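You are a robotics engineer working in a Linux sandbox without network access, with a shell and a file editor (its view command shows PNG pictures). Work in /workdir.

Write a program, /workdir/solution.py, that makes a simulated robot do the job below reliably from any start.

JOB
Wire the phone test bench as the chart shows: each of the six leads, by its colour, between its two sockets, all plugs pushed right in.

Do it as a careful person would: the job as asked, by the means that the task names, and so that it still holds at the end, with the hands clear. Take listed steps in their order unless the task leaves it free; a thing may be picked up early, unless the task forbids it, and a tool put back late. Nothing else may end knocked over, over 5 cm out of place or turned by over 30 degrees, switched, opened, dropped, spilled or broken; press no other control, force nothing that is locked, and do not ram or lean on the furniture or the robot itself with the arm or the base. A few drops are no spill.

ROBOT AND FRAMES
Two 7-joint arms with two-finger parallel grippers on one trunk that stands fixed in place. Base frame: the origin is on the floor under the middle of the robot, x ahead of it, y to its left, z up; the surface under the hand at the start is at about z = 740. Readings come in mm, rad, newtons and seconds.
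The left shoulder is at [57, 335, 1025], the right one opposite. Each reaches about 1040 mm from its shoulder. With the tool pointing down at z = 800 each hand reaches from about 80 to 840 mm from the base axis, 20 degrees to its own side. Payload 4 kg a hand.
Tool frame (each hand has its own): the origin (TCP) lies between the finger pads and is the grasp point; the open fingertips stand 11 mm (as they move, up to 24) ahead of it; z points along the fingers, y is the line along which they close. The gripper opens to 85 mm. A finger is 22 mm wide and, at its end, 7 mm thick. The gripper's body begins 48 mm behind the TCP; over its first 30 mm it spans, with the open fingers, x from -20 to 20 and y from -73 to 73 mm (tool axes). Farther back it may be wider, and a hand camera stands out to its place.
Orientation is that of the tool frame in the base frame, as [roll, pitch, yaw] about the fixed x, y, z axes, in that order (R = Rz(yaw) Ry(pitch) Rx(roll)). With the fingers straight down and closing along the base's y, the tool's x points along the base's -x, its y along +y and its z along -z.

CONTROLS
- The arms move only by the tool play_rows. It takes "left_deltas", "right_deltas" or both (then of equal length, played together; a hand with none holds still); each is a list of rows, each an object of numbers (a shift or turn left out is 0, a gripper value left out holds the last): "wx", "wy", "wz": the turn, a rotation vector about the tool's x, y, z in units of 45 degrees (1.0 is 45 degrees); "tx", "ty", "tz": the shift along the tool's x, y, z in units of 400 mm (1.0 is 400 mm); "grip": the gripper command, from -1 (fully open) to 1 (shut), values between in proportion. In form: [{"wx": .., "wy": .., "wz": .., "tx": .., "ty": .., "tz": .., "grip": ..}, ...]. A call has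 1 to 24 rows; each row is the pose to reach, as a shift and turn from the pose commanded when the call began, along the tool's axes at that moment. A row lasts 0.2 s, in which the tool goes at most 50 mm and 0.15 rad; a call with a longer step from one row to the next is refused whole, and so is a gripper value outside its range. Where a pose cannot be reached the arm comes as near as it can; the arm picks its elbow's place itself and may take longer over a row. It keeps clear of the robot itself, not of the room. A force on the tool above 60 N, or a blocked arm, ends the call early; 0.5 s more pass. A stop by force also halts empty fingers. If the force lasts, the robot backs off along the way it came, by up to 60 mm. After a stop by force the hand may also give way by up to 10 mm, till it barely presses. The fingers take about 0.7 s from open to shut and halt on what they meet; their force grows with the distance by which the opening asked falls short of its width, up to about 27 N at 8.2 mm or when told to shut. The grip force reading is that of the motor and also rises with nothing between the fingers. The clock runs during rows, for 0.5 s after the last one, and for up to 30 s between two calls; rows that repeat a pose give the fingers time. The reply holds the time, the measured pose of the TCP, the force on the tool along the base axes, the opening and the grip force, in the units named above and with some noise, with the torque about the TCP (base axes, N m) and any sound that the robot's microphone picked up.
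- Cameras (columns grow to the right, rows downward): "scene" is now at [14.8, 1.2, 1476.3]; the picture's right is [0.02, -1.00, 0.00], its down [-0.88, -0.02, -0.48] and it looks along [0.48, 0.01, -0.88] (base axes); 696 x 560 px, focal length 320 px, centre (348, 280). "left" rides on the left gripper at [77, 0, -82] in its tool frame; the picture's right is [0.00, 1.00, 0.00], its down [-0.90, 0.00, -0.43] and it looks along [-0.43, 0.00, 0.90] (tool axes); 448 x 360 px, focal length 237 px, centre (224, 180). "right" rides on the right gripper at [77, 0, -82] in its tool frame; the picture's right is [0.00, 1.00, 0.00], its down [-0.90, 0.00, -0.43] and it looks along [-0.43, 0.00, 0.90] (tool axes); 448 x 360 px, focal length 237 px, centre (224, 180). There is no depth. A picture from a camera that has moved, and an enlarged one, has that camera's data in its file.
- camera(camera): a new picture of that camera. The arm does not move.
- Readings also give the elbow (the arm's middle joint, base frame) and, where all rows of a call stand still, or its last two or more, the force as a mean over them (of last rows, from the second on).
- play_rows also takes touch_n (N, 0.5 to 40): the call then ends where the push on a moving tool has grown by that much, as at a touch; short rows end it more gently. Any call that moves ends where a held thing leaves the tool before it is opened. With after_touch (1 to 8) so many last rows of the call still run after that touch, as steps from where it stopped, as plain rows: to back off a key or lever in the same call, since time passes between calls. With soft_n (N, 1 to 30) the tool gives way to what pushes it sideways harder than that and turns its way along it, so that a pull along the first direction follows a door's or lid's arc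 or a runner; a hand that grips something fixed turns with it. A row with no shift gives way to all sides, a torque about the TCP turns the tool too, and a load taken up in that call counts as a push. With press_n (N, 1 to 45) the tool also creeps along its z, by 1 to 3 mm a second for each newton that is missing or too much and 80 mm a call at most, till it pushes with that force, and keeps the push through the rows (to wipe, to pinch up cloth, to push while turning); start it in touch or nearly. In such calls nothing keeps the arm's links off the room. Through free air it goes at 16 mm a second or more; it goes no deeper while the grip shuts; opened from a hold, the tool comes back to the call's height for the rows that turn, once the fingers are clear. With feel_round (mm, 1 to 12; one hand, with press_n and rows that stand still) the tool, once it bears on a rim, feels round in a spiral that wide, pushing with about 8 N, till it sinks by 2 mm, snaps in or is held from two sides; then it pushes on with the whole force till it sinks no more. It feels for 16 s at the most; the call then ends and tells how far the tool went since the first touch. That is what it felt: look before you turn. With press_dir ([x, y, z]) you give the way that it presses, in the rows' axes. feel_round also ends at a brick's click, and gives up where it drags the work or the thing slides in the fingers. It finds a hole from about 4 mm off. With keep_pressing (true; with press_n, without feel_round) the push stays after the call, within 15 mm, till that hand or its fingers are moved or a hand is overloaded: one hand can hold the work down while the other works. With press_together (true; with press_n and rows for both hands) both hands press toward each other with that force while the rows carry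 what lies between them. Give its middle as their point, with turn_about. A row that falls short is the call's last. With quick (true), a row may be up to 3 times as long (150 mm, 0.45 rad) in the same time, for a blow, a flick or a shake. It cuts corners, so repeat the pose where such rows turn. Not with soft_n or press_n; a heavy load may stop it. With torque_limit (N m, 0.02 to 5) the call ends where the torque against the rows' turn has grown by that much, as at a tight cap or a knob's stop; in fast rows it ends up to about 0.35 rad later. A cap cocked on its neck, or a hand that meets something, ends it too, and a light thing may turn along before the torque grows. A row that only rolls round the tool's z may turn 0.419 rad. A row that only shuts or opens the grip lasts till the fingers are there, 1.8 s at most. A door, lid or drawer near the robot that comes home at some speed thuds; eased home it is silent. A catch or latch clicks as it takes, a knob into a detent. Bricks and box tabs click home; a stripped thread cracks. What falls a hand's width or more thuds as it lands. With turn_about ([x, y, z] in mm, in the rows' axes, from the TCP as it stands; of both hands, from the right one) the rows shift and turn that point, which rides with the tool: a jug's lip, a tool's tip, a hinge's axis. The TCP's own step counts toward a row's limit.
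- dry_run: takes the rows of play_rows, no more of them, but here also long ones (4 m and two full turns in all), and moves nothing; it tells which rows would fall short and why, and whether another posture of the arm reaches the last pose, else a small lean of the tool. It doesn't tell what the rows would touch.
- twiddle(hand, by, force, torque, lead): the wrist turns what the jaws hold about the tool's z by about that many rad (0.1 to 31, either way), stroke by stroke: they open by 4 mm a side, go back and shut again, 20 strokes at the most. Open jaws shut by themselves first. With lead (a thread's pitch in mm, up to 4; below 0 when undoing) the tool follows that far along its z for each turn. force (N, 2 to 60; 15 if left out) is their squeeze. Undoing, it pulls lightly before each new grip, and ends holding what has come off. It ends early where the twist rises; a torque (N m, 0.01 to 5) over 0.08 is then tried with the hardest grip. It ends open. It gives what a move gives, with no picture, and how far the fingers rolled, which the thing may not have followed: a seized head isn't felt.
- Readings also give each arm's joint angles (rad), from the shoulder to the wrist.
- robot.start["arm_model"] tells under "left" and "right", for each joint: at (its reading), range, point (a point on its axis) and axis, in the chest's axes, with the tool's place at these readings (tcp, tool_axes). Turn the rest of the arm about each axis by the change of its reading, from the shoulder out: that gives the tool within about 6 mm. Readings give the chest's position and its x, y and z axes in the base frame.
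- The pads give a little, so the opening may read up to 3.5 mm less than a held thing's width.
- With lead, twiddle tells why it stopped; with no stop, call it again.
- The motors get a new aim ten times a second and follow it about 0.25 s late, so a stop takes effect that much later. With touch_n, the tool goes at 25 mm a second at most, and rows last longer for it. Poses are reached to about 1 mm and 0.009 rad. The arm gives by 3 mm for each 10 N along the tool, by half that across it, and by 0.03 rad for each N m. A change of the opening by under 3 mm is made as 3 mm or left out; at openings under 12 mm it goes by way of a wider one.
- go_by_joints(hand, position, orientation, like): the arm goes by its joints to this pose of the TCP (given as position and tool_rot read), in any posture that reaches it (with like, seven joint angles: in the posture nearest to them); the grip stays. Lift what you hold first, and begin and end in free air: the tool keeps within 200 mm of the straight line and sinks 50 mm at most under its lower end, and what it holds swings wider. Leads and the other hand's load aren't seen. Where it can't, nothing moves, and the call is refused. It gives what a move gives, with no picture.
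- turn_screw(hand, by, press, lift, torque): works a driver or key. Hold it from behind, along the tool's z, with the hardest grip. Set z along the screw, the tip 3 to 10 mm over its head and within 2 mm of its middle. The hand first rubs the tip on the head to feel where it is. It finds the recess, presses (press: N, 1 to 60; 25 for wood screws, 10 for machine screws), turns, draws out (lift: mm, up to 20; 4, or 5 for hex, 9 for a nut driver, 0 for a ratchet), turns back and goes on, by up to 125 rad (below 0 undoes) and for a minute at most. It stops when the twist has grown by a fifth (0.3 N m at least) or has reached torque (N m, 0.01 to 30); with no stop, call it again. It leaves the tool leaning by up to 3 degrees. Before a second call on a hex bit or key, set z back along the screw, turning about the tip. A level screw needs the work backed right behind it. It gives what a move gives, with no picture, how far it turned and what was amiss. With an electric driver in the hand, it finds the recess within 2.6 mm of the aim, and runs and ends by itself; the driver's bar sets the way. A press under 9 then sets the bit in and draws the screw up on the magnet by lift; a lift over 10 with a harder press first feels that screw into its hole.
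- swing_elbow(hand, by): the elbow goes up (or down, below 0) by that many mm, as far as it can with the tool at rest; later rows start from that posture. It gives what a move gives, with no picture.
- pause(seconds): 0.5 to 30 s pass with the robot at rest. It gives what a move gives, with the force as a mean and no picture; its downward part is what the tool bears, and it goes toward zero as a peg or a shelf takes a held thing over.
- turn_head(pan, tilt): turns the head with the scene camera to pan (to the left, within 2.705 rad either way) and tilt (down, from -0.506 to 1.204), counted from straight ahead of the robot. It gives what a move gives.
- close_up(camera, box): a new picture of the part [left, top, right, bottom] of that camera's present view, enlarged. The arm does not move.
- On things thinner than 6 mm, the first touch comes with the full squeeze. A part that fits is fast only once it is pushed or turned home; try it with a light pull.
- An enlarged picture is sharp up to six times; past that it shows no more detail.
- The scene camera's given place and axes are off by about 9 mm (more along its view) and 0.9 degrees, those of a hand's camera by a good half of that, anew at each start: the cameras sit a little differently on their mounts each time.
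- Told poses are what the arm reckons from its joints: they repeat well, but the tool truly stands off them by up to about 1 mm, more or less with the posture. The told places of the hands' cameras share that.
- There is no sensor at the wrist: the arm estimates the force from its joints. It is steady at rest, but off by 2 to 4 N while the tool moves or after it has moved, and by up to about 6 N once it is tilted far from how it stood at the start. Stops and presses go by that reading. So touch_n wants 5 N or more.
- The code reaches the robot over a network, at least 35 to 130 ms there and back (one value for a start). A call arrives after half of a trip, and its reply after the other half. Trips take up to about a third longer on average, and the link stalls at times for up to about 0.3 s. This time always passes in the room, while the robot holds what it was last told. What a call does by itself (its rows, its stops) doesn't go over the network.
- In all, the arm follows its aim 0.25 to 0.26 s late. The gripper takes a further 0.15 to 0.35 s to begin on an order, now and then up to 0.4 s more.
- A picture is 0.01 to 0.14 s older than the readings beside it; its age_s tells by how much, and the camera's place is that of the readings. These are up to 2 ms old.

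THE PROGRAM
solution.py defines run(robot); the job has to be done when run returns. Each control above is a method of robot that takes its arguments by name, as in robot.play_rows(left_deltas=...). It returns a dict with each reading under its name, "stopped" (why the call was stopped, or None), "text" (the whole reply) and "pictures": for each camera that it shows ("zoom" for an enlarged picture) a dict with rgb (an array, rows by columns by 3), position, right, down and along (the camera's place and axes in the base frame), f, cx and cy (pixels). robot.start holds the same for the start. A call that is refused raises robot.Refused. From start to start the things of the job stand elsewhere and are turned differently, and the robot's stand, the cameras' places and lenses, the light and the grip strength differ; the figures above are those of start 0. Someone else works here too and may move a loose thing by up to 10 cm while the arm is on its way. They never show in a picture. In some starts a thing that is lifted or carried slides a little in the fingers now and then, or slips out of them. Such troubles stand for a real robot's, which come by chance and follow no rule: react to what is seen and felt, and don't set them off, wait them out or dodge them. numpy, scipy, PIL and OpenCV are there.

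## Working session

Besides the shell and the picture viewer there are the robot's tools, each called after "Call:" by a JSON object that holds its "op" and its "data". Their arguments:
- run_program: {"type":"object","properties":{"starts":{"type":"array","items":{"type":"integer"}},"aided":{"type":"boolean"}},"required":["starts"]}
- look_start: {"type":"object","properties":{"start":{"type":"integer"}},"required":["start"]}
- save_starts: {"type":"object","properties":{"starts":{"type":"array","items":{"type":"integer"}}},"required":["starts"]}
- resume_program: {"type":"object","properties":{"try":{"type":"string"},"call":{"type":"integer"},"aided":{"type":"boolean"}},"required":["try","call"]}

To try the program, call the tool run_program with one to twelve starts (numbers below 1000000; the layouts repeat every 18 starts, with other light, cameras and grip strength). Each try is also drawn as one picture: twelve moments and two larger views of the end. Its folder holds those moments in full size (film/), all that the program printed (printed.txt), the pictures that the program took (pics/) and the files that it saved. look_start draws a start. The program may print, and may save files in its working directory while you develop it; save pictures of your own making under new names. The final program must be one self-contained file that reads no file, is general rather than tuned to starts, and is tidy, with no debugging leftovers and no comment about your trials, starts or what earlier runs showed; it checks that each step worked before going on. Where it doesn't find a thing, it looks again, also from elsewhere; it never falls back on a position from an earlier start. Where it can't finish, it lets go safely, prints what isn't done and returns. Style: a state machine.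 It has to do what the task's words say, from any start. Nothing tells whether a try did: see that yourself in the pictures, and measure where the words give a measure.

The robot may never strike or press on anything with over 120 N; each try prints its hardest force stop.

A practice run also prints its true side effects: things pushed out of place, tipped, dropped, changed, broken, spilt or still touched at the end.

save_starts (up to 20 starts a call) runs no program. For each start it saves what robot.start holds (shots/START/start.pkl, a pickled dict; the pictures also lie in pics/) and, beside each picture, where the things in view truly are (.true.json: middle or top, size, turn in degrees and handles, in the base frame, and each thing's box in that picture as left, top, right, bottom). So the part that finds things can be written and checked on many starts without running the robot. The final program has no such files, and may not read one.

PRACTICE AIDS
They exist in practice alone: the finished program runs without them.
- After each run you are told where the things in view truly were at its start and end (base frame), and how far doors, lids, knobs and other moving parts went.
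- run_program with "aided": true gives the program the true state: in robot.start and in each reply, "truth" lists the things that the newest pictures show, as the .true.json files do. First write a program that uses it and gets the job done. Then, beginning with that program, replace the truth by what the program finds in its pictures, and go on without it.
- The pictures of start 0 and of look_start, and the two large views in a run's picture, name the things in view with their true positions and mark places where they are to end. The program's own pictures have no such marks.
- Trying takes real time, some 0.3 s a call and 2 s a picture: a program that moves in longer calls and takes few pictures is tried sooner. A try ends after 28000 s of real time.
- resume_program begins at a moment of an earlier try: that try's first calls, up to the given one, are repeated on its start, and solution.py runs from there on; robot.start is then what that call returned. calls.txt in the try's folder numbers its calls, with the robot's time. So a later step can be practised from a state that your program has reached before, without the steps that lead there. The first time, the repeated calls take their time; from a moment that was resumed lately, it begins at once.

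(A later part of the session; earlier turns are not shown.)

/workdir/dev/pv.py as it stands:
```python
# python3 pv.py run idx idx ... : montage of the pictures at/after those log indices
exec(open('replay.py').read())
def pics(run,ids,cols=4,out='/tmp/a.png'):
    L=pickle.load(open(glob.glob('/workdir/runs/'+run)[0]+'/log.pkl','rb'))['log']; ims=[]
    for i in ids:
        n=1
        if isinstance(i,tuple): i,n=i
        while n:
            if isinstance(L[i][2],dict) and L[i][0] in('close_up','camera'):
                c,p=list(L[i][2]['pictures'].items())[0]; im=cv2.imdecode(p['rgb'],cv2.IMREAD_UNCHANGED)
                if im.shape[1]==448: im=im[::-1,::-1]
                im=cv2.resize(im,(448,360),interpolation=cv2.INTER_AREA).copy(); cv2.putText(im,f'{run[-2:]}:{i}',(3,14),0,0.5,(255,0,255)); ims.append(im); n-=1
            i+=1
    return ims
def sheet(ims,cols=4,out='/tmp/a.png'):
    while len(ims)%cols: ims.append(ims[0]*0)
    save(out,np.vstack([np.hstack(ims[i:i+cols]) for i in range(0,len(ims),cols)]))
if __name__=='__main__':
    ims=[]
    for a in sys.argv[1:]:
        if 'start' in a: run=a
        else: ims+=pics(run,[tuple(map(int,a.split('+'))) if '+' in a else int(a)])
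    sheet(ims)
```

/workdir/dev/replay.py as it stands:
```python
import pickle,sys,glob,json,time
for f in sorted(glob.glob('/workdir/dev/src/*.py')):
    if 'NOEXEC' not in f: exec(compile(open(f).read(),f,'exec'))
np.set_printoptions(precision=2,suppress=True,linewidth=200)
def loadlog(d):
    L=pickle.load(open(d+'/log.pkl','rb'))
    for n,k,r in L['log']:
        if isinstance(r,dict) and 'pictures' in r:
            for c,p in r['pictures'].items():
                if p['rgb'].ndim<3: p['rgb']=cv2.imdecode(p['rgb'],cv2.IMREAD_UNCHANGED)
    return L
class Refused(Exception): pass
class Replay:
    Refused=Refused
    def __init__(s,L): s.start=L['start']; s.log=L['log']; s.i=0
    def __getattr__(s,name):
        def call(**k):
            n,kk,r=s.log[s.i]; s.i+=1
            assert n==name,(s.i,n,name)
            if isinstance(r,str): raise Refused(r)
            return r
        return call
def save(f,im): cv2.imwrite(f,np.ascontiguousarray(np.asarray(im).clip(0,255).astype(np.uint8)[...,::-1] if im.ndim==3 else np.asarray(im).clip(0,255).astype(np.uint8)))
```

```bash
cd /workdir/dev; python3 sm.py 022 -b | cut -c1-230 | head -130; python3 t31.py 022
```

```text
# 022_start36
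red sup.plus l45 c2.2 (-58,395,70) @51 f0.86 LAY(-200,57;0,35) p2(-0.1) P-0.0/16N
yel pho.plus l45 c1.2 (-80,-133,-95) @139 f0.92 LAY(-190,11;20,-70) p2(-1.2) P-0.1/17N
blu tes.out r45 c1.8 (-119,28,90) @320 f0.77 LAY(-204,-309;20,-70) h-1.7/ p2(-0.2) P-1.0/16N search left [] 373 search right [[-197.0, -333.0,
gre sup.eart l45 c1.9 (-175,75,-90) @424 f0.91 !stop@436 !stop@left !stop@left
gre sup.eart l45 c1.9 (-175,72,-90) @444 f0.9 p2(-0.4) P-0.1/17N search left [[-139.0, 380.0,
gre ear.poin l45 c2.6 (-139,380,175) @496 f0.82 pi-0.23/0.45 p2(-0.5) P0.0/17N search left [[-201.0, 353.0,
bla pho.minu l45 c1.4 (-201,353,90) @548 f0.73 LAY(-147,214;0,35) p2(-2.2) tilt -1.6 11.6 10.7 P-0.2/17N
bla sup.minu r45 c1.3 (-137,278,105) @604 f0.72 p2(-0.9) P-0.1/17N !END 12 1168.5 1320 cpu 78
  seen: 
# 022_start37
red sup.plus r45 c1.3 (-98,442,100) @53 f0.88 LAY(-164,9;0,-35) p2(-0.7) P-0.1/15N
red met.in l37 c1.8 (-118,15,-135) @100 HI f0.89 p2(-0.7) P5.2/19N? www P-0.1/19N
yel pho.plus r45 c2.2 (-89,-206,-90) @154 f0.94 h2.4/ LAY(-147,41;0,35) p2(-0.7) P-0.1/17N
whi sup.usb r37 c1.7 (-56,-19,90) @244 f0.94 LAY(-222,320;0,70) p2(-0.2) P-0.2/17N
whi tes.in l45 c1.6 (-177,310,140) @291 f0.91 pi-0.1/0.56 p2(-0.8) P3.8/19N? ww P-0.6/19N
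blu tes.out r61 c2.4 (-129,-19,90) @343 f0.84 LAY(-204,-309;0,0) rim-1.4 p2(-1.3) P-0.4/16N search left [] 394 search right [[-177.0, -339.0,
gre sup.eart l45 c2.1 (-167,57,-90) @447 f0.91 p2(-0.7) P0.1/17N search left [[-142.0, 368.0,
gre ear.poin l45 c1.7 (-142,368,175) @498 f0.83 pi-0.22/0.54 p2(-0.7) P-0.2/16N search left [[-226.0, 395.0,
bla sup.minu l45 c1.5 (-226,395,95) @550 f0.69 LAY(-188,-258;20,-70) p2(0.2) P-0.3/17N
bla pho.minu r45 c2.8 (-198,-318,-105) @603 f0.78 h2.2/ p2(-0.7) P0.1/17N !END 12 1171.3 1349 cpu 77
  seen: sup.usb 0.9/.3
# 022_start39
red sup.plus r45 c1.3 (-130,280,90) @53 f0.9 LAY(-200,57;0,0) p2(-1.3) P-0.2/16N
tug yellow right [ -51.13 -123.9    24.3 ] 106 call 146 253.4 pinched 2.9
blu tes.out r45 c1.3 (-130,57,95) @343 HI f0.8 p2(-0.8) P-0.2/15N search left [] 392 search right [[-104.0, -354.0,
blu pho.usb r45 c1.6 (-104,-354,-135) @403 HI f0.8 p2(-0.4) P0.2/16N search left [[-133.0, 309.0,
bla pho.minu r45 c1.3 (-133,309,60) @455 f0.75 LAY(-147,214;0,35) p2(-0.2) P-0.1/17N
bla sup.minu r45 c1.3 (-109,143,95) @507 f0.58 p2(-2.0) tilt -1.2 11.6 11.0 P0.1/15N
gre sup.eart l45 c1.3 (-178,125,-85) @553 f0.78 p2(-1.6) P0.1/16N search left [[-122.0, 380.0,
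doubt meter out call 650 1087.0 regrip 11.2 P-0.5/20N? !END 12 1127.7 1285 cpu 51
  seen: met.out 2.8/.73
# 022_start40
red met.in l45 c1.2 (-116,126,-105) @53 f0.83 LAY(-178,184;0,35) p2(-0.5) P-0.3/15N
yel pho.plus r45 c2.0 (-80,-147,-95) @143 HI f0.87 h1.6/ LAY(-147,41;0,35) p2(-1.1) P-0.1/16N
yel met.out r45 c1.3 (-154,72,125) @191 HI f0.93 p2(-0.5) P-2.2/18N? h-3.3/ !the yellow plug has slid back between the fingers 228
blu tes.out r53 c1.8 (-126,-23,100) @374 f0.74 LAY(-171,-342;0,35) p2(-1.1) P-0.6/17N search left [] 427 search right [[-152.0, -371.0,
blu pho.usb r53 c2.1 (-152,-371,-140) @438 HI f0.88 p2(-0.7) P-0.0/18N search left [[-206.0, 395.0,
bla sup.minu r45 c1.3 (-206,395,90) @490 f0.73 LAY(-188,-258;0,-35) p2(-1.9) P-0.2/17N
gre sup.eart l45 c1.3 (-225,137,-100) @583 f0.89 p2(-0.6) P0.1/15N search left [[-111.0, 399.0,
gre ear.poin l37 c2.6 (-111,399,165) @638 f0.78 pi-0.22/0.5 p2(-0.2) P-0.1/15N !END 12 1202.7 1324 cpu 50
  seen: sup.usb 1.4/.35
# 022_start42
red sup.plus r45 c1.4 (-74,439,85) @51 f0.87 rim-1.8 p3(-4.3) tilt -5.0 11.5 10.7 P4.7/19N? h1.6/ ww P-1.3/19N
red met.in l37 c2.0 (-127,55,-140) @108 f0.77 z8.36 p2(-0.0) P3.9/20N? ww P-0.5/20N
yel pho.plus r45 c1.9 (-77,-108,-95) @160 f0.87 h1.5/ LAY(-169,27;0,35) rim-1.7 p5(-4.9) tilt -6.1 11.2 8.9 P6.3/18N? h-7.8/ !the yellow plug has slid back between the fingers 208
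blu tes.out r53 c1.8 (-123,14,90) @221 f0.83 h2.3/ h-1.7/ p2(-1.9) tilt -1.2 5.1 5.1 P-0.1/17N search left [] 271 search right [[-130.0, -383.0,
blu pho.usb r53 c2.1 (-130,-383,-135) @282 HI f0.83 replanned ('right', 53, 2.068316941569754) rim-1.7 p3(-2.1) tilt -1.9 4.4 4.5 P0.6/18N
gre sup.eart l45 c1.4 (-137,135,-85) @333 f0.82 z7.65 p2(-0.2) P0.1/17N search left [[-107.0, 393.0,
gre ear.poin l37 c2.6 (-107,393,165) @387 f0.74 pi-0.23/0.5 p2(-2.3) tilt -1.7 11.4 10.5 P0.3/17N
yel met.out r45 c1.2 (-194,61,155) @430 f0.85 z7.21 p2(-2.0) tilt -1.2 11.3 10.6 P-0.1/16N
yel pho.plus r45 c2.1 (-50,-110,-45) @474 HI f0.89 z7.4 h2.0/ rim-1.5 !the yellow plug does not enter phone plus 543
yel pho.plus r45 c2.0 (-52,-112,-50) @556 HI f0.94 h2.5/ rim-1.5 p2(-2.2) tilt -1.6 11.1 10.0 P0.3/18N
whi tes.in r53 c2.0 (-95,-424,-95) @600 f0.94 h2.2/ LAY(-165,148;0,0) rim-1.2 p3(-2.5) tilt -2.6 5.1 5.4 P-0.3/17N
whi sup.usb r45 c1.2 (-128,137,125) @655 f0.95 h1.6/ p2(-1.3) P-0.5/16N search left [[-207.0, 345.0,
bla sup.minu r45 c1.7 (-207,345,90) @708 f0.62 LAY(-188,-258;0,0) rim-1.2 p2(-1.6) P0.1/15N
bla pho.minu r45 c1.9 (-158,-257,-120) @760 f0.81 rim-1.7 p2(-1.8) P-0.0/16N !END 12 1447.4 1560 cpu 56
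  seen: sup.usb 0.3/.32
# 022_start44
red met.in l45 c1.2 (-134,121,-100) @51 HI f0.83 LAY(-178,184;0,70) p2(-0.5) P3.6/20N? w P-0.3/20N
blu tes.out r45 c1.9 (-119,-72,100) @322 f0.7 LAY(-219,-291;0,-35) rim1.4 p2(0.5) P-0.4/15N search left [] 373 search right [[-218.0, -324.0,
blu pho.usb r61 c3.3 (-218,-324,-175) @384 HI f0.55 pi-0.21/0.22 !stop@394 !stop@2.7 rim1.4 p2(-2.8) tilt -3.4 3.5 3.5 P0.8/21N? h-3.3/ wwwwwwww P3.1/21N? !the blue plug has slid back between the fingers 430
blu pho.usb r61 c3.5 (-208,-322,-175) @443 HI f0.62 pi-0.26/0.21 h-2.8/ p2(0.6) P0.2/18N
gre sup.eart l61 c3.0 (-179,111,-85) @484 f0.82 p2(-1.6) P-0.1/17N search left [[-135.0, 378.0,
gre ear.poin l45 c2.6 (-135,378,175) @536 f0.81 pi-0.22/0.43 p2(-2.5) tilt -2.0 11.0 8.3 P-0.0/14N search left [[-141.0, 287.0,
bla sup.minu r45 c1.3 (-141,287,85) @588 f0.7 LAY(-147,-272;20,70) p2(-1.9) tilt -1.0 11.2 10.7 P2.1/20N? wwwwwwww P1.0/22N? wwwwwwww P1.1/25N? wwwwwwww P1.4/30N? !the black plug does not snap into supply minus 704
bla sup.minu r45 c1.7 (-85,198,15) @763 f0.66 pi-0.08/0.63 h-1.8/ p2(1.2) P6.3/17N? wwwwwww P1.5/17N !END 12 1379.2 1678 cpu 78
  seen: ear.poi -0.2/.39
# 022_start50
red met.in l45 c1.3 (-110,70,-95) @51 f0.78 LAY(-164,199;0,35) p2(0.6) P-0.2/18N
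yel pho.plus l37 c1.7 (-51,-177,-85) @142 HI f0.91 !PRINT there is no room to lay out the yellow lead !there is no room to lay out the yellow lead 157
blu tes.out r45 c1.3 (-179,77,105) @169 f0.89 !stop@183 !stop@right !stop@right
gre sup.eart l53 c2.2 (-173,141,-95) @191 f0.69 p2(0.1) P-0.1/17N search left [[-104.0, 404.0,
gre ear.poin l45 c3.0 (-104,404,165) @243 f0.72 pi-0.23/0.35 h3.2/ p2(-0.0) P-0.0/14N
yel pho.plus l45 c1.2 (-66,-198,-120) @329 HI f0.87 pi-0.29/0.46 p2(-0.3) P3.2/20N? www P0.1/20N
whi tes.in l45 c1.4 (-39,-446,-85) @383 f0.95 LAY(-185,133;0,-35) p2(-0.1) P-0.8/16N
whi sup.usb r45 c1.3 (-143,94,145) @433 f0.96 rim-1.3 p2(-1.0) P3.8/20N? ww P-1.8/20N
blu tes.out r45 c1.3 (-193,48,110) @485 f0.87 rim-1.1 p2(-0.9) P3.4/20N? h1.5/ ww P-2.1/20N search left [] 537 search right [[-78.0, -360.0,
unplug blue call 548 939.6 regrip 16.0 LAY(-204,-309;0,-70) p2(-0.3) P-0.3/16N
blu pho.usb l45 c1.6 (-182,-324,-145) @590 f0.82 twist 9 p3(-0.2) P3.5/19N? wwwwwwww P1.9/19N? h-1.7/ wwwwwwww P2.7/22N? wwwwwww P-0.5/22N search left [[-258.0, 158.0,
bla pho.minu l45 c1.2 (-258,158,85) @700 f0.33 z36.46 pi-0.61/0.19 !the black plug is not where it was seen 707
bla sup.minu r45 c1.7 (-206,273,110) @759 f0.71 rim-1.3 p2(-2.0) tilt -1.2 11.5 11.0 P0.2/17N !END 12 1358.8 1485 cpu 85
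  seen: pho.plu -0.1/.39, sup.usb 1.4/.24
# 022_start59
yel pho.plus l45 c1.3 (-88,-128,-90) @51 f0.89 p2(-0.3) P3.3/19N? wwww P-0.4/19N
yel met.out r37 c2.6 (-68,111,105) @112 f0.87 p2(-0.4) P3.6/20N? h-1.6/ w P-0.4/20N
whi tes.in l45 c1.3 (-91,-163,-115) @204 HI f0.95 p2(-0.9) P3.8/21N? ww P-0.6/21N
tug blue right [ -61.68 -298.85   24.3 ] 83 call 258 421.2 pinched 2.9
blu tes.out l30 c2.6 (-53,-14,60) @271 f0.94 LAY(-204,-309;0,-70) p2(-0.4) P4.1/21N? wwwwww P-0.3/21N search left [] 339 search right [[-192.0, -322.0,
red met.in l45 c1.2 (-110,39,-95) @434 HI f0.75 p2(-0.2) P4.9/20N? wwww P-1.1/20N
gre sup.eart l37 c2.5 (-164,116,-85) @486 f0.9 p2(-0.3) P-0.5/17N search left [[-127.0, 388.0,
gre ear.poin l45 c2.6 (-127,388,165) @537 f0.79 pi-0.07/0.73 p2(0.1) P0.0/16N search left [[-86.0, 226.0,
tug black right [-68.72 -34.43  24.3 ] -126 call 589 996.4 pinched 2.9
bla pho.minu r53 c3.0 (-211,-345,-100) @602 f0.88 h2.0/ LAY(-188,200;0,70) p2(-1.3) P-0.2/16N
unplug black call 653 1141.7 regrip 10.7 LAY(-147,214;0,70) p2(-0.4) P-0.3/18N
unplug black call 699 1252.5 regrip 10.7 LAY(-147,214;0,70) p2(-0.6) P0.0/15N
unplug black call 744 1363.0 regrip 11.3
bla sup.minu r45 c1.7 (-218,-314,-85) @767 f0.55 pi-0.41/0.3 LAY(-188,-258;0,-35) p2(-1.1) P-1.4/16N
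unplug black call 821 1549.2 regrip 12.8 h-2.5/ LAY(-228,-240;0,-35) rim2.4 p16(4.1) tilt 4.7 11.7 11.5 P4.2/19N? h-2.5/ w P2.8/19N
bla pho.minu l45 c1.9 (-241,-252,-125) @919 f0.74 p2(-0.3) P5.2/19N? wwwwwww P-1.3/19N
doubt supply minus call 990 1830.3 regrip 11.3 h-2.0/ P1.3/19N? !END 12 1872.5 2227 cpu 103
  seen: tes.out 0.5/.39, sup.min 3.0/.4, sup.usb 1.2/.38, tes.out 0.5/.39
bla phone minus l45 022:36 lean 0 yaw   35 aim r502 h107 -> r560 h104 x-137 head105 
bla phone minus r45 022:39 lean 0 yaw   35 aim r502 h107 -> r422 h105 x-109 head95 
bla phone minus r53 022:59 lean 0 yaw   70 aim r502 h107 -> r327 h89 x7 head40 BAD
bla phone minus r53 022:59 lean 0 yaw   70 aim r502 h107 -> r356 h86 x25 head325 BAD
bla phone minus r53 022:59 lean 0 yaw   70 aim r502 h112 -> r328 h89 x4 head45 BAD
bla supply minus l45 022:37 lean 20 yaw  -70 aim r502 h248 -> r561 h249 x-198 head255 
bla supply minus r45 022:40 lean 0 yaw  -35 aim r502 h248 -> r491 h253 x-142 head270 
bla supply minus r45 022:42 lean 0 yaw    0 aim r502 h248 -> r490 h251 x-158 head240 
bla supply minus r45 022:59 lean 0 yaw  -35 aim r502 h243 -> r518 h242 x-241 head235 
bla supply minus r45 022:59 lean 0 yaw  -35 aim r502 h248 -> r249 h256 x-59 head80 BAD
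blu tester out l30 022:59 lean 0 yaw  -70 aim r268 h220 -> r267 h224 x-191 head205 
blu tester out r45 022:36 lean 20 yaw  -70 aim r268 h220 -> r277 h225 x-196 head215 
blu tester out r45 022:44 lean 0 yaw  -35 aim r268 h215 -> r288 h221 x-216 head185 
blu tester out r45 022:50 lean 0 yaw  -70 aim r268 h220 -> r262 h226 x-182 head215 
blu tester out r53 022:40 lean 0 yaw   35 aim r268 h230 -> r279 h237 x-152 head220 
blu tester out r61 022:37 lean 0 yaw    0 aim r268 h220 -> r269 h229 x-177 head200 
red meter in l45 022:40 lean 0 yaw   35 aim r229 h141 -> r222 h132 x-148 head145 
red meter in l45 022:44 lean 0 yaw   70 aim r229 h141 -> r233 h134 x-163 head150 
red meter in l45 022:50 lean 0 yaw   35 aim r230 h136 -> r238 h126 x-141 head140 
red supply plus l45 022:36 lean 0 yaw   35 aim r229 h209 -> r182 h212 x-155 head200 
red supply plus r45 022:37 lean 0 yaw  -35 aim r230 h224 -> r194 h233 x-118 head225 
red supply plus r45 022:39 lean 0 yaw    0 aim r229 h209 -> r207 h220 x-159 head200 
whi supply usb r37 022:37 lean 0 yaw   70 aim r293 h139 -> r254 h134 x-177 head140 
whi tester in l45 022:50 lean 0 yaw  -35 aim r293 h129 -> r236 h127 x-143 head145 
whi tester in r53 022:42 lean 0 yaw    0 aim r293 h124 -> r264 h119 x-128 head125 
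yel phone plus l45 022:36 lean 20 yaw  -70 aim r302 h129 -> r262 h125 x-152 head170 
yel phone plus r45 022:37 lean 0 yaw   35 aim r302 h119 -> r340 h116 x-148 head120 
yel phone plus r45 022:40 lean 0 yaw   35 aim r302 h119 -> r333 h118 x-154 head125 
```

```bash
cd /workdir/dev; sed -n '/== black supply minus right 45 1.3/,$p' ../runs/022_start44/notes.txt | cut -c1-200 | grep -v "wiggle [XY] -\?0" | head -150
```

```text
== black supply minus right 45 1.3 [-140.77  286.96    5.5 ] 85 floor 0.8 call 588 961.1
  fine [-141.05  284.59    4.68] [0.01 0.01 1.  ] 0.7 moved [-0.28 -2.37 -0.82] flat 4.558585706759459 0.7
  grip 45 1.3 11.2 [-0.18 -0.3  -0.  ] 0.97 None [ 4.47 -0.   34.02]
  hold [-0.51 -0.82 -0.01  0.05 -0.01  0.14] 0 11.2 [ 0.  -0.6  0. ]
  lay [-147.05 -272.46    5.  ] 20 70 603
  hold [-0.02  0.21 -0.01  0.02 -0.    0.09] 0 10.8 [-0.7  0.4  2.6]
  socket [ 0.57  0.   -0.  ] 0.84
  rim -0.61 [-0.1 -0.4  5.1]
  poke 4.0 3.4 [3.3 0.7 3. ]
  poke 6.5 4.76 [2.1 0.5 4.9]
  found 0 0.0 -1.9
  tilt -1.0 11.2 10.7 [ 2.7 -0.6  4.1]
  push 1.0 [-5.99 -0.24  0.17] [ 2.1 -1.6  6.6] False
  push -0.5 [-5.62 -0.16  0.24] [ 1.5 -2.1  8.1] False
  push -2.0 [-5.46 -0.26  0.09] [ 1.2 -2.5  9.3] False
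  push -3.5 [-5.08 -0.4   0.16] [ 0.7 -3.  10.8] False
  push -5.0 [-4.53 -0.59  0.11] [ 0.  -3.4 12.9] False
  push -6.5 [-4.17 -0.5   0.16] [-0.3 -2.2 13.9] False
  push -8.0 [-2.47 -0.22  0.06] [ 0.4 -2.3 13.8] False
  push -9.5 [-2.27 -0.24  0.06] [-0.2 -3.9 14.8] False
  push -11.0 [-2.22 -0.18  0.11] [-0.7 -3.2 17.4] False
  push -12.5 [-2.16 -0.24  0.06] [-1.  -3.4 18.5] False
  push -14.0 [-2.09 -0.19  0.04] [-1.4 -3.9 20. ] False
  hold [ 0.47  0.08 -0.01  0.01 -0.01  0.07] 0 11.2 [2.2 1.2 3.9]
  wiggle Y -4 1.8 [ 2.7 -2.1 12.6] False
  wiggle X 18 1.6 [ 1.2 -1.4 10.7] False
  wiggle Y 4 1.4 [ 0.4 -1.6 10.5] False
  wiggle X -18 1.2 [ 1.4 -3.5 11.3] False
  push -2.7 [-1.26 -0.42 -0.47] [3.6 0.3 4.5] False
  push -4.2 [-1.26 -0.42 -0.47] [ 3.1 -0.1  5.8] False
  push -5.7 [-1.31 -0.38 -0.42] [ 2.2 -1.   8.4] False
  push -7.2 [-1.25 -0.38 -0.47] [ 1.9 -1.3  9.7] False
  push -8.7 [-1.3  -0.34 -0.43] [ 1.1 -2.1 12.1] False
  push -10.2 [-1.34 -0.4  -0.48] [ 0.7 -2.7 13.4] False
  push -11.7 [-1.26 -0.46 -0.51] [ 0.  -3.5 15.9] False
  push -13.2 [-1.21 -0.34 -0.56] [ 0.1 -2.6 16.6] False
  push -14.7 [-1.15 -0.36 -0.61] [-0.3 -2.9 17.8] False
  push -16.2 [-1.02 -0.38 -0.59] [-0.3 -3.3 20.2] False
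  push -17.7 [-1.02 -0.38 -0.59] [-0.7 -3.8 21.7] False
  hold [-0.5   0.61  0.   -0.05 -0.   -0.01] 0 10.8 [5.9 2.4 1.2]
  wiggle Y -7 2.2 [ 2.7 -2.  12.3] False
  wiggle X 18 1.8 [ 2.4 -1.2 10.5] False
  wiggle Y 7 1.2 [ 0.9 -4.1 11.6] False
  wiggle X -18 1.1 [-2.9 -6.5 12.3] False
  push -2.8 [-1.14 -0.2  -0.54] [2.8 0.3 5.4] False
  push -4.3 [-1.18 -0.2  -0.59] [ 2.4 -0.1  6.5] False
  push -5.8 [-1.21 -0.26 -0.62] [ 1.5 -1.   9.2] False
  push -7.3 [-1.25 -0.26 -0.57] [ 1.2 -1.4 10.4] False
  push -8.8 [-1.19 -0.21 -0.62] [ 0.4 -2.3 12.9] False
  push -10.3 [-1.22 -0.2  -0.54] [ 0.1 -2.8 14.2] False
  push -11.8 [-1.22 -0.2  -0.54] [-0.3 -3.3 15.5] False
  push -13.3 [-1.21 -0.18 -0.64] [-1.  -4.2 18. ] False
  push -14.8 [-1.15 -0.17 -0.6 ] [-1.1 -3.1 18.9] False
  push -16.3 [-1.17 -0.24 -0.62] [-1.7 -4.  21.3] False
  push -17.8 [-1.14 -0.19 -0.7 ] [-2.3 -4.5 22.6] False
  push -19.3 [-1.15 -0.23 -0.72] [-1.5 -3.8 24.8] False
  hold [-0.78  0.   -0.01 -0.02 -0.    0.01] 0 11.2 [4.3 2.6 3.2]
  wiggle Y -4 2.4 [ 2.6 -4.  16.5] False
  wiggle X 18 2.1 [ 3.1 -3.8 14.3] False
  wiggle Y 4 1.5 [ 1.5 -3.8 13.5] False
  wiggle X -18 1.6 [ 2.7 -4.5 14. ] False
  push -2.3 [-1.69  0.   -1.22] [4.7 0.  3.5] False
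  push -3.8 [-1.73  0.04 -1.17] [ 3.9 -0.7  6. ] False
  push -5.3 [-1.77  0.05 -1.22] [ 3.6 -1.1  7.3] False
  push -6.8 [-1.77  0.05 -1.22] [ 1.5 -2.7 10.3] False
  push -8.3 [-1.82  0.09 -1.26] [ 1.  -3.2 11.5] False
  push -9.8 [-1.74  0.11 -1.19] [ 0.3 -4.1 14. ] False
  push -11.3 [-1.74  0.11 -1.19] [-0.1 -4.4 15.4] False
  push -12.8 [-1.73  0.16 -1.29] [-0.1 -3.9 17.2] False
  push -14.3 [-1.75  0.09 -1.31] [-0.5 -4.3 18.3] False
  push -15.8 [-1.7   0.14 -1.26] [-1.2 -5.2 20.9] False
  push -17.3 [-1.64  0.14 -1.31] [-1.2 -3.9 21.7] False
  push -18.8 [-1.69  0.15 -1.36] [-1.5 -4.2 22.9] False
  push -20.3 [-1.61  0.14 -1.38] [-2.3 -5.1 25.6] False
  push -21.8 [-1.56  0.26 -1.33] [-2.1 -3.6 26.4] False
  push -23.3 [-1.5   0.24 -1.38] [-2.8 -4.4 28.9] False
  push -24.8 [-1.45  0.25 -1.23] [-3.1 -4.8 30.2] False
PRINT the black plug does not snap into supply minus
TROUBLE the black plug does not snap into supply minus 704
  withdraw [-0.03 -0.71  0.71] None [ 2.2 -0.8  0.5]
plugs {}
== black phone minus left 45 1.3 [ -85.5  -222.25    5.5 ] -110 floor 0.8 call 717 1206.8
  fine [ -87.36 -223.43    3.84] [ 0.   -0.07  1.  ] 0.74 moved [-1.86 -1.19 -1.66] flat 3.932122799746253 0.75
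  grip 45 1.4 10.8 [ 0.94  0.52 -0.  ] 0.98 None [ 3.79  0.   35.43]
  free [-131.99  276.29    5.5 ] [62, 78, 117] [True, True, True]
  hold [ 0.28  0.22  0.02 -0.07 -0.    0.  ] 0 10.8 [-0.3  1.3 -1.4]
  hold [ 0.5   0.11 -0.01  0.07 -0.    0.11] 0 11.2 [0.3 1.1 0.6]
  socket [-0.36  0.62 -0.  ] 0.93
  rim 0.22 [1.2 1.1 6. ]
  poke 4.0 3.17 [2.  0.8 1.5]
  poke 6.5 4.34 [1.2 1.3 3.3]
  found 0 0.0 -0.7
  push 1.0 [-6.15  0.21 -0.11] [0.  2.6 5.9] False
  push -0.5 [-5.95  0.21 -0.11] [-0.4  3.2  7.1] False
  push -2.0 [-5.39  0.17 -0.07] [-1.1  4.2  9.1] False
  push -3.5 [-5.11  0.27 -0.1 ] [-1.4  4.6 10.3] False
  push -5.0 [-4.76  0.37 -0.16] [-2.1  3.6 11.7] False
  push -6.5 [-4.56  0.37 -0.16] [-2.3  4.  12.9] False
  push -8.0 [-4.15  0.46 -0.17] [-2.8  4.6 15.1] False
  push -9.5 [-1.71  0.17 -0.02] [-1.2  2.6 13.4] True
  push -11.0 [-0.05  0.26 -0.27] [-3.1  2.4 13.8] True
  push -12.5 [-0.05  0.26 -0.27] [-3.7  3.2 15.5] True
  withdraw [-0.71 -0.    0.71] None [ 2.8  0.5 -1.5]
plugs {'black': [[-85.0, 198.0, 6.0, 15, 0.82]]}
== black supply minus right 45 1.7 [-85.26 197.74   5.5 ] 15 floor 0.8 call 763 1282.6
  fine [-84.87 197.92   4.6 ] [-0.08 -0.04  1.  ] 0.66 moved [ 0.4   0.18 -0.9 ] flat 5.505013022211756 0.63
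  grip 45 1.7 10.8 [ 0.34  0.22 -0.  ] 0.94 None [ 5.23  0.   33.1 ]
  hold [-1.75 -0.52 -0.    0.02  0.    0.02] 0 10.8 [2.9 0.8 0.2]
  hold [-0.49 -0.28 -0.    0.02 -0.    0.05] 0 11.2 [0.9 1.7 1.7]
  socket [0.76 0.42 0.  ] 0.95
  rim 0.0 [ 1.5 -0.3  7.2]
  poke 4.0 3.08 [-2.1  0.7  3.6]
  poke 6.5 4.04 [-0.1  1.4  4.4]
  found 0 0.0 1.2
  push 1.0 [-7.42 -0.18 -0.28] [-1.2 -1.7  7.2] False
  push -0.5 [-7.16 -0.28 -0.33] [-1.6 -2.4  9.5] False
  push -2.0 [-7.   -0.34 -0.48] [-1.9 -2.8 10.9] False
  push -3.5 [-7.04 -0.24 -0.73] [-2.6 -3.5 12. ] False
  push -5.0 [-6.94 -0.24 -0.85] [-1.  -2.6 14. ] False
  push -6.5 [-6.96 -0.27 -0.77] [-1.3 -2.8 15.2] False
  push -8.0 [-6.3  -0.2  -1.12] [-1.4 -3.4 17.3] False
  hold [-0.05 -0.12 -0.01 -0.01 -0.02 -0.04] 0 10.8 [3.6 1.4 1.2]
  wiggle Y -4 6.3 [ 2.4 -2.5 12.7] False
  wiggle X 18 4.1 [ 2.2 -1.1  9.4] False
  wiggle Y 4 2.5 [ 2.3 -3.1 10.3] False
  wiggle X -18 1.2 [ 3.6 -2.6 10.5] True
  push -2.8 [-1.61 -0.78 -1.66] [3.2 0.1 4.9] True
  push -4.3 [-1.65 -0.7  -1.71] [ 1.4 -0.4  7.2] True
  push -5.8 [-1.63 -0.64 -1.78] [ 0.4 -1.9  9.4] True
  push -7.3 [-1.63 -0.67 -1.68] [ 0.  -2.2 10.5] True
  push -8.8 [-1.59 -0.66 -1.76] [-0.7 -3.1 13.1] True
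  push -10.3 [-1.54 -0.76 -1.71] [-0.9 -3.5 14.3] True
  withdraw [-0.71 -0.    0.71] None [ 3.1  0.2 -0.2]
  seated meter in 0.1 0.63 0.42 [(0.1, 0.63), (2.7, 0.49), (5.4, 0.48)]
  seated supply plus 0.2 0.57 0.18 [(0.2, 0.57), (3.2, 0.43), (6.3, 0.42)]
  seated meter out 0.2 0.5 0.26 [(0.2, 0.5), (2.7, 0.41), (5.8, 0.4)]
  seated phone plus -0.1 0.65 0.28 [(-0.1, 0.65), (2.9, 0.39), (6.3, 0.36)]
  seated supply usb 0.4 0.41 0.48 [(0.4, 0.41), (1.7, 0.3), (5.5, 0.17)]
  seated tester in -0.2 0.82 0.59 [(-0.2, 0.82), (0.8, 0.63), (4.9, 0.26)]
  seated tester out 0.7 0.55 0.55 [(0.7, 0.55), (0.9, 0.53), (5.4, 0.3)]
  seated phone usb -0.0 0.8 0.52 [(-0.0, 0.8), (2.0, 0.49), (6.3, 0.35)]
  seated supply earth -0.4 0.52 0.37 [(-0.4, 0.52), (3.3, 0.37), (6.6, 0.34)]
  seated earth point -0.2 0.39 0.25 [(-0.2, 0.39), (2.4, 0.3), (6.3, 0.25)]
  seated phone minus 0.1 0.53 0.32 [(0.1, 0.53), (2.2, 0.37), (5.9, 0.32)]
  seated supply minus 1.2 0.41 0.31 [(1.2, 0.41), (2.2, 0.44), (5.9, 0.28)]
PRINT All twelve plugs are in.
END 12 1379.2 1678 cpu 78
```

```bash
cd /workdir/dev; python3 pv.py 022_start44 584+1 615+3 634+1 704+4 757+3 768+4 818+8
```

```text
(no output)
```

View /tmp/a.png

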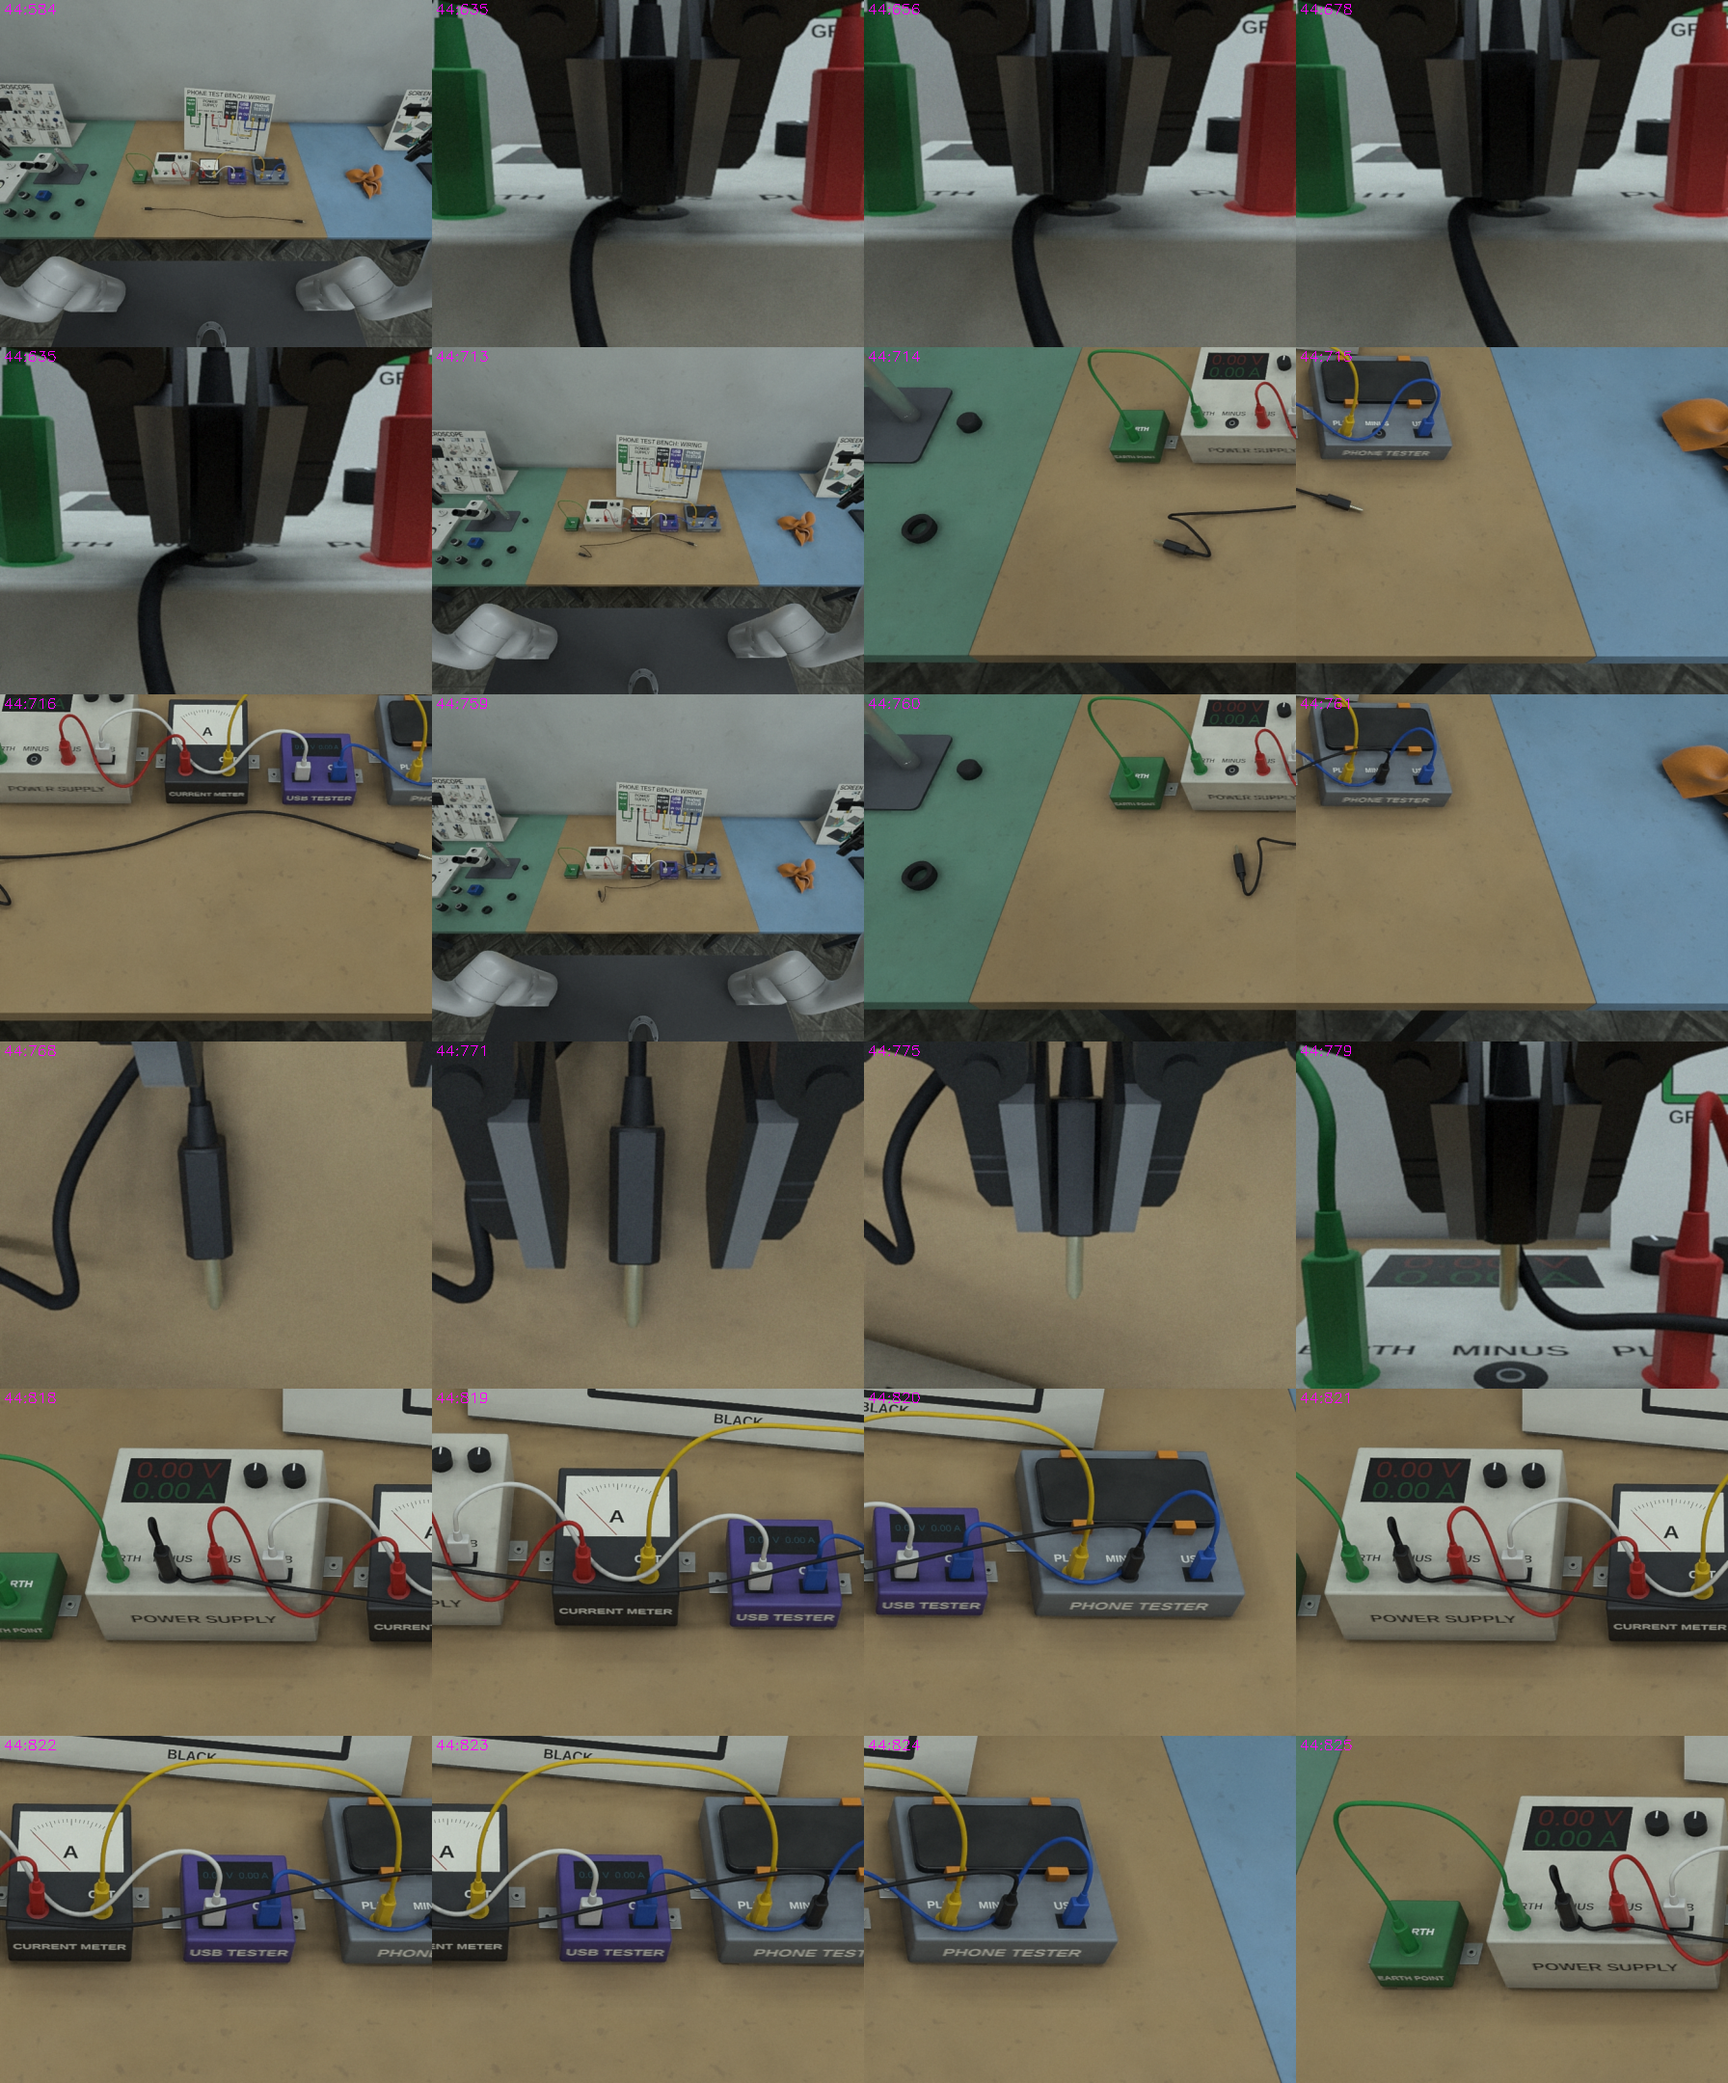

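```bash
cd /workdir/runs/022_start44; ls . film | head -40; grep -o '"black plug[^}]*' film/*.json 2>/dev/null | head; tail -5 calls.txt | cut -c1-300; cat printed.txt | head
```

```text
.:
calls.txt
film
film.png
log.pkl
notes.txt
pics
printed.txt
solution.py

film:
00_0s.png
01_51s.png
02_140s.png
03_210s.png
04_318s.png
05_462s.png
06_645s.png
07_774s.png
08_877s.png
09_1016s.png
10_1283s.png
11_1382s.png
825 1381.0 s close_up
826 1381.3 s close_up
827 1381.5 s close_up
828 1381.8 s close_up
829 1382.0 s close_up
```

```bash
cd /workdir/dev; sed -n '/== black phone minus right 53/,$p' ../runs/022_start59/notes.txt | grep -v "push\|poke\|wiggle" | cut -c1-160;  python3 pv.py 022_start59 599+3 650+3 696+3 741+3 763+4 818+3 915+4 985+1
```

```text
== black phone minus right 53 3.0 [-211.23 -344.99    5.5 ] -100 floor 0.8 call 602 1021.8
  fine [-211.62 -344.14    3.29] [ 0.01 -0.01  1.  ] 0.88 moved [-0.39  0.85 -2.21] flat 3.375385798041293 0.88
  grip 53 2.6 10.7 [0.51 0.25 0.  ] 0.94 None [ 0.77 -0.   34.47]
  free [-72.71 226.54   5.5 ] [117, 133, 112] [False, False, False]
  hold [ 1.99 -0.22 -0.   -0.12 -0.   -0.05] 0 10.7 [-2.1 -1.8 -0.7]
  lay [-188.28  199.82    5.  ] 0 70 617
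  hold [-0.02  0.23 -0.02 -0.05  0.02 -0.09] 0 10.7 [-2.6 -3.  -0.3]
  socket [-0.64  0.8   0.  ] 0.96
  rim -0.68 [-2.3 -1.7  6.8]
  found 0 0.0 -1.3
  withdraw [-0.55  0.25  0.8 ] None [-2.3 -2.6 -1.5]
plugs {'black': [[4.0, 63.0, 52.0, 45, 0.51]]}
== unplug black call 653 1141.7
  regrip 10.7
  hold [ 0.23  0.37 -0.01 -0.   -0.   -0.14] 0 10.7 [-1.4 -2.4 -0.2]
  hold [ 0.49  0.01 -0.02  0.01  0.   -0.2 ] 0 10.7 [-2.1 -1.4 -1.2]
  lay [-147.05  214.46    5.  ] 0 70 663
  hold [-0.03  0.07 -0.03 -0.02 -0.   -0.14] 0 10.7 [-3.  -1.5 -1.4]
  socket [ 0.95  0.56 -0.  ] 0.95
  rim 0.46 [-5.5 -2.4  6.5]
  found 0 0.0 -0.4
  withdraw [-0.55  0.25  0.8 ] None [-1.5 -1.3 -1.2]
plugs {'black': [[7.0, 62.0, 52.0, 40, 0.54]]}
== unplug black call 699 1252.5
  regrip 10.7
  hold [-0.25  0.37 -0.   -0.01  0.   -0.1 ] 0 10.7 [-2.1 -2.4  0.4]
  hold [ 0.24  0.01 -0.01 -0.05 -0.01 -0.18] 0 10.7 [-2.5 -2.4 -1.7]
  lay [-147.05  214.46    5.  ] 0 70 709
  hold [-0.01 -0.09 -0.03 -0.23  0.01 -0.48] 0 10.7 [-2.1 -2.1 -2.1]
  socket [0.34 0.72 0.  ] 0.96
  rim 0.24 [-4.8 -1.6  7. ]
  found 0 0.0 -0.6
  withdraw [-0.55  0.25  0.8 ] None [-2.8 -0.3 -0.3]
plugs {'black': [[25.0, 90.0, 6.0, -35, 0.58]]}
== unplug black call 744 1363.0
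  regrip 11.3
  hold [ 0.23  0.34 -0.02 -0.04 -0.   -0.05] 0 11.3 [-2.1 -0.5 -3. ]
  hold [ 0.25 -0.1  -0.02  0.25  0.01 -0.28] 0 11.3 [-4.  -1.9 -1. ]
  withdraw [0.18 0.78 0.6 ] None [-3.9 -1.6 -1. ]
plugs {}
== black supply minus right 45 1.7 [-217.6  -314.12    5.5 ] -85 floor 0.8 call 767 1411.9
  fine [-219.2  -306.02    6.1 ] [-0.41 -0.12  0.9 ] 0.55 moved [-1.61  8.1   0.6 ] flat 5.595726024069222 0.3
  grip 61 3.5 12.8 [-0.11  0.79  0.  ] 0.73 None [ 0.52  0.   32.96]
  free [24.77 90.03  5.5 ] [-43, -27] [False, False]
  hold [ 1.49  0.16 -0.   -0.02 -0.01  0.01] 0 12.8 [-2.4 -0.5 -1.7]
  lay [-188.28 -257.82    5.  ] 0 -35 784
  hold [ 0.28 -0.11  0.02 -0.04  0.01 -0.5 ] 0 12.8 [-2.8 -0.5 -1.8]
  socket [ 0.   0.4 -0. ] 0.97
  rim -0.06 [-2.4 -2.9  4.5]
  found 0 0.0 -1.1
  withdraw [-0.48 -0.    0.87] None [-0.7 -1.6 -0.3]
plugs {'black': [[-59.0, -35.0, 6.0, 80, 0.81]]}
== unplug black call 821 1549.2
  regrip 12.8
  hold [ 0.49  0.61 -0.01 -0.01 -0.01 -0.22] 0 12.8 [-3.  -2.8 -0.7]
  hold [-2.53 -0.49 -0.04  0.03  0.03 -0.03] 0 11.3 [-2.3 -3.  -1.9]
  lay [-228.07 -239.64    5.  ] 0 -35 830
  hold [-0.04 -0.48 -0.03  0.1   0.04  0.5 ] 0 11.3 [-1.3 -3.6 -1. ]
  socket [0.77 0.44 0.  ] 0.97
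  rim 2.4 [-2.5 -3.6  5.4]
  found 4.5 0.0 4.1
  tilt 4.7 11.7 11.5 [-1.6  1.4  3.9]
  hold [-2.5  -0.24 -0.01 -0.02 -0.    0.01] 0 10.7 [-3.7 -2.  -2.8]
  withdraw [-0.48 -0.    0.87] None [-1.6 -1.2 -2.2]
plugs {'black': [[-241.0, -252.0, 6.0, -125, 0.82]]}
== black phone minus left 45 1.9 [-240.82 -251.62    5.5 ] -125 floor 0.8 call 919 1733.9
  fine [-240.56 -251.67    4.73] [ 0.01 -0.02  1.  ] 0.74 moved [ 0.26 -0.05 -0.77] flat 4.801867139107799 0.77
  grip 45 1.8 10.7 [-0.2   0.34 -0.  ] 0.98 None [ 4.93  0.   33.59]
  hold [ 0.47 -0.33 -0.01  0.1  -0.    0.08] 0 10.7 [ 1.1 -0.3 -1.2]
  hold [ 0.19 -0.13 -0.04 -0.02 -0.01  0.01] 0 11.3 [-0.5 -1.7  1. ]
  socket [-0.15 -0.16  0.  ] 0.96
  rim -0.26 [-1.8 -1.9  7.9]
  found 0 0.0 -0.3
  hold [-0.04 -0.28 -0.02  0.04 -0.02  0.11] 0 10.7 [ 1.8 -2.   3.1]
  withdraw [-0.64  0.3   0.71] None [ 0.7 -0.5  0.4]
  seated phone plus 0.2 0.59 0.28 [(0.2, 0.59), (3.4, 0.47), (4.2, 0.46)]
  seated meter out 0.1 0.63 0.16 [(0.1, 0.63), (2.9, 0.42), (4.9, 0.4)]
  seated supply usb 1.2 0.41 0.51 [(1.2, 0.41), (1.4, 0.42), (5.6, 0.29)]
  seated tester in 0.8 0.9 0.59 [(0.8, 0.9), (0.9, 0.89), (5.9, 0.45)]
  seated tester out 0.5 0.39 0.5 [(0.5, 0.39), (0.7, 0.38), (5.4, 0.2)]
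  seated phone usb -0.2 0.88 0.51 [(-0.2, 0.88), (2.1, 0.57), (4.1, 0.57)]
  seated supply plus -0.2 0.61 0.17 [(-0.2, 0.61), (2.7, 0.41), (5.7, 0.34)]
  seated meter in -0.1 0.62 0.23 [(-0.1, 0.62), (2.2, 0.51), (5.8, 0.42)]
  seated supply earth 0.4 0.66 0.37 [(0.4, 0.66), (2.8, 0.46), (6.2, 0.45)]
  seated earth point -0.1 0.48 0.25 [(-0.1, 0.48), (1.5, 0.31), (6.1, 0.26)]
  seated supply minus 3.0 0.4 0.35 [(0.1, 0.34), (3.0, 0.4), (6.2, 0.32)]
== doubt supply minus call 990 1830.3
  regrip 11.3
  hold [-2.   -0.53  0.    0.01  0.    0.21] 0 11.3 [-2.4 -2.1 -1.7]
  withdraw [-0.48 -0.    0.87] None [-0.6 -1.6 -1.8]
  seated phone plus 0.3 0.59 0.31 [(0.3, 0.59), (3.5, 0.47), (4.2, 0.45)]
  seated meter out 0.1 0.64 0.15 [(0.1, 0.64), (2.7, 0.4), (5.4, 0.39)]
  seated supply usb 1.2 0.38 0.49 [(1.2, 0.38), (1.4, 0.38), (5.6, 0.27)]
  seated tester in 0.8 0.9 0.59 [(0.8, 0.9), (0.9, 0.89), (5.9, 0.44)]
  seated tester out 0.5 0.39 0.48 [(0.5, 0.39), (0.7, 0.37), (5.3, 0.21)]
  seated phone usb -0.2 0.87 0.5 [(-0.2, 0.87), (2.0, 0.56), (5.7, 0.49)]
  seated supply plus -0.2 0.63 0.17 [(-0.2, 0.63), (3.1, 0.44), (5.7, 0.37)]
  seated meter in -0.3 0.64 0.26 [(-0.3, 0.64), (1.8, 0.58), (6.1, 0.44)]
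  seated supply earth 0.5 0.64 0.37 [(0.5, 0.64), (2.8, 0.49), (6.2, 0.44)]
  seated earth point 0.0 0.52 0.23 [(0.0, 0.52), (2.5, 0.33), (6.0, 0.29)]
  seated phone minus 0.3 0.64 0.38 [(0.3, 0.64), (2.6, 0.47), (6.5, 0.46)]
PRINT All twelve plugs are in.
END 12 1872.5 2227 cpu 103
```

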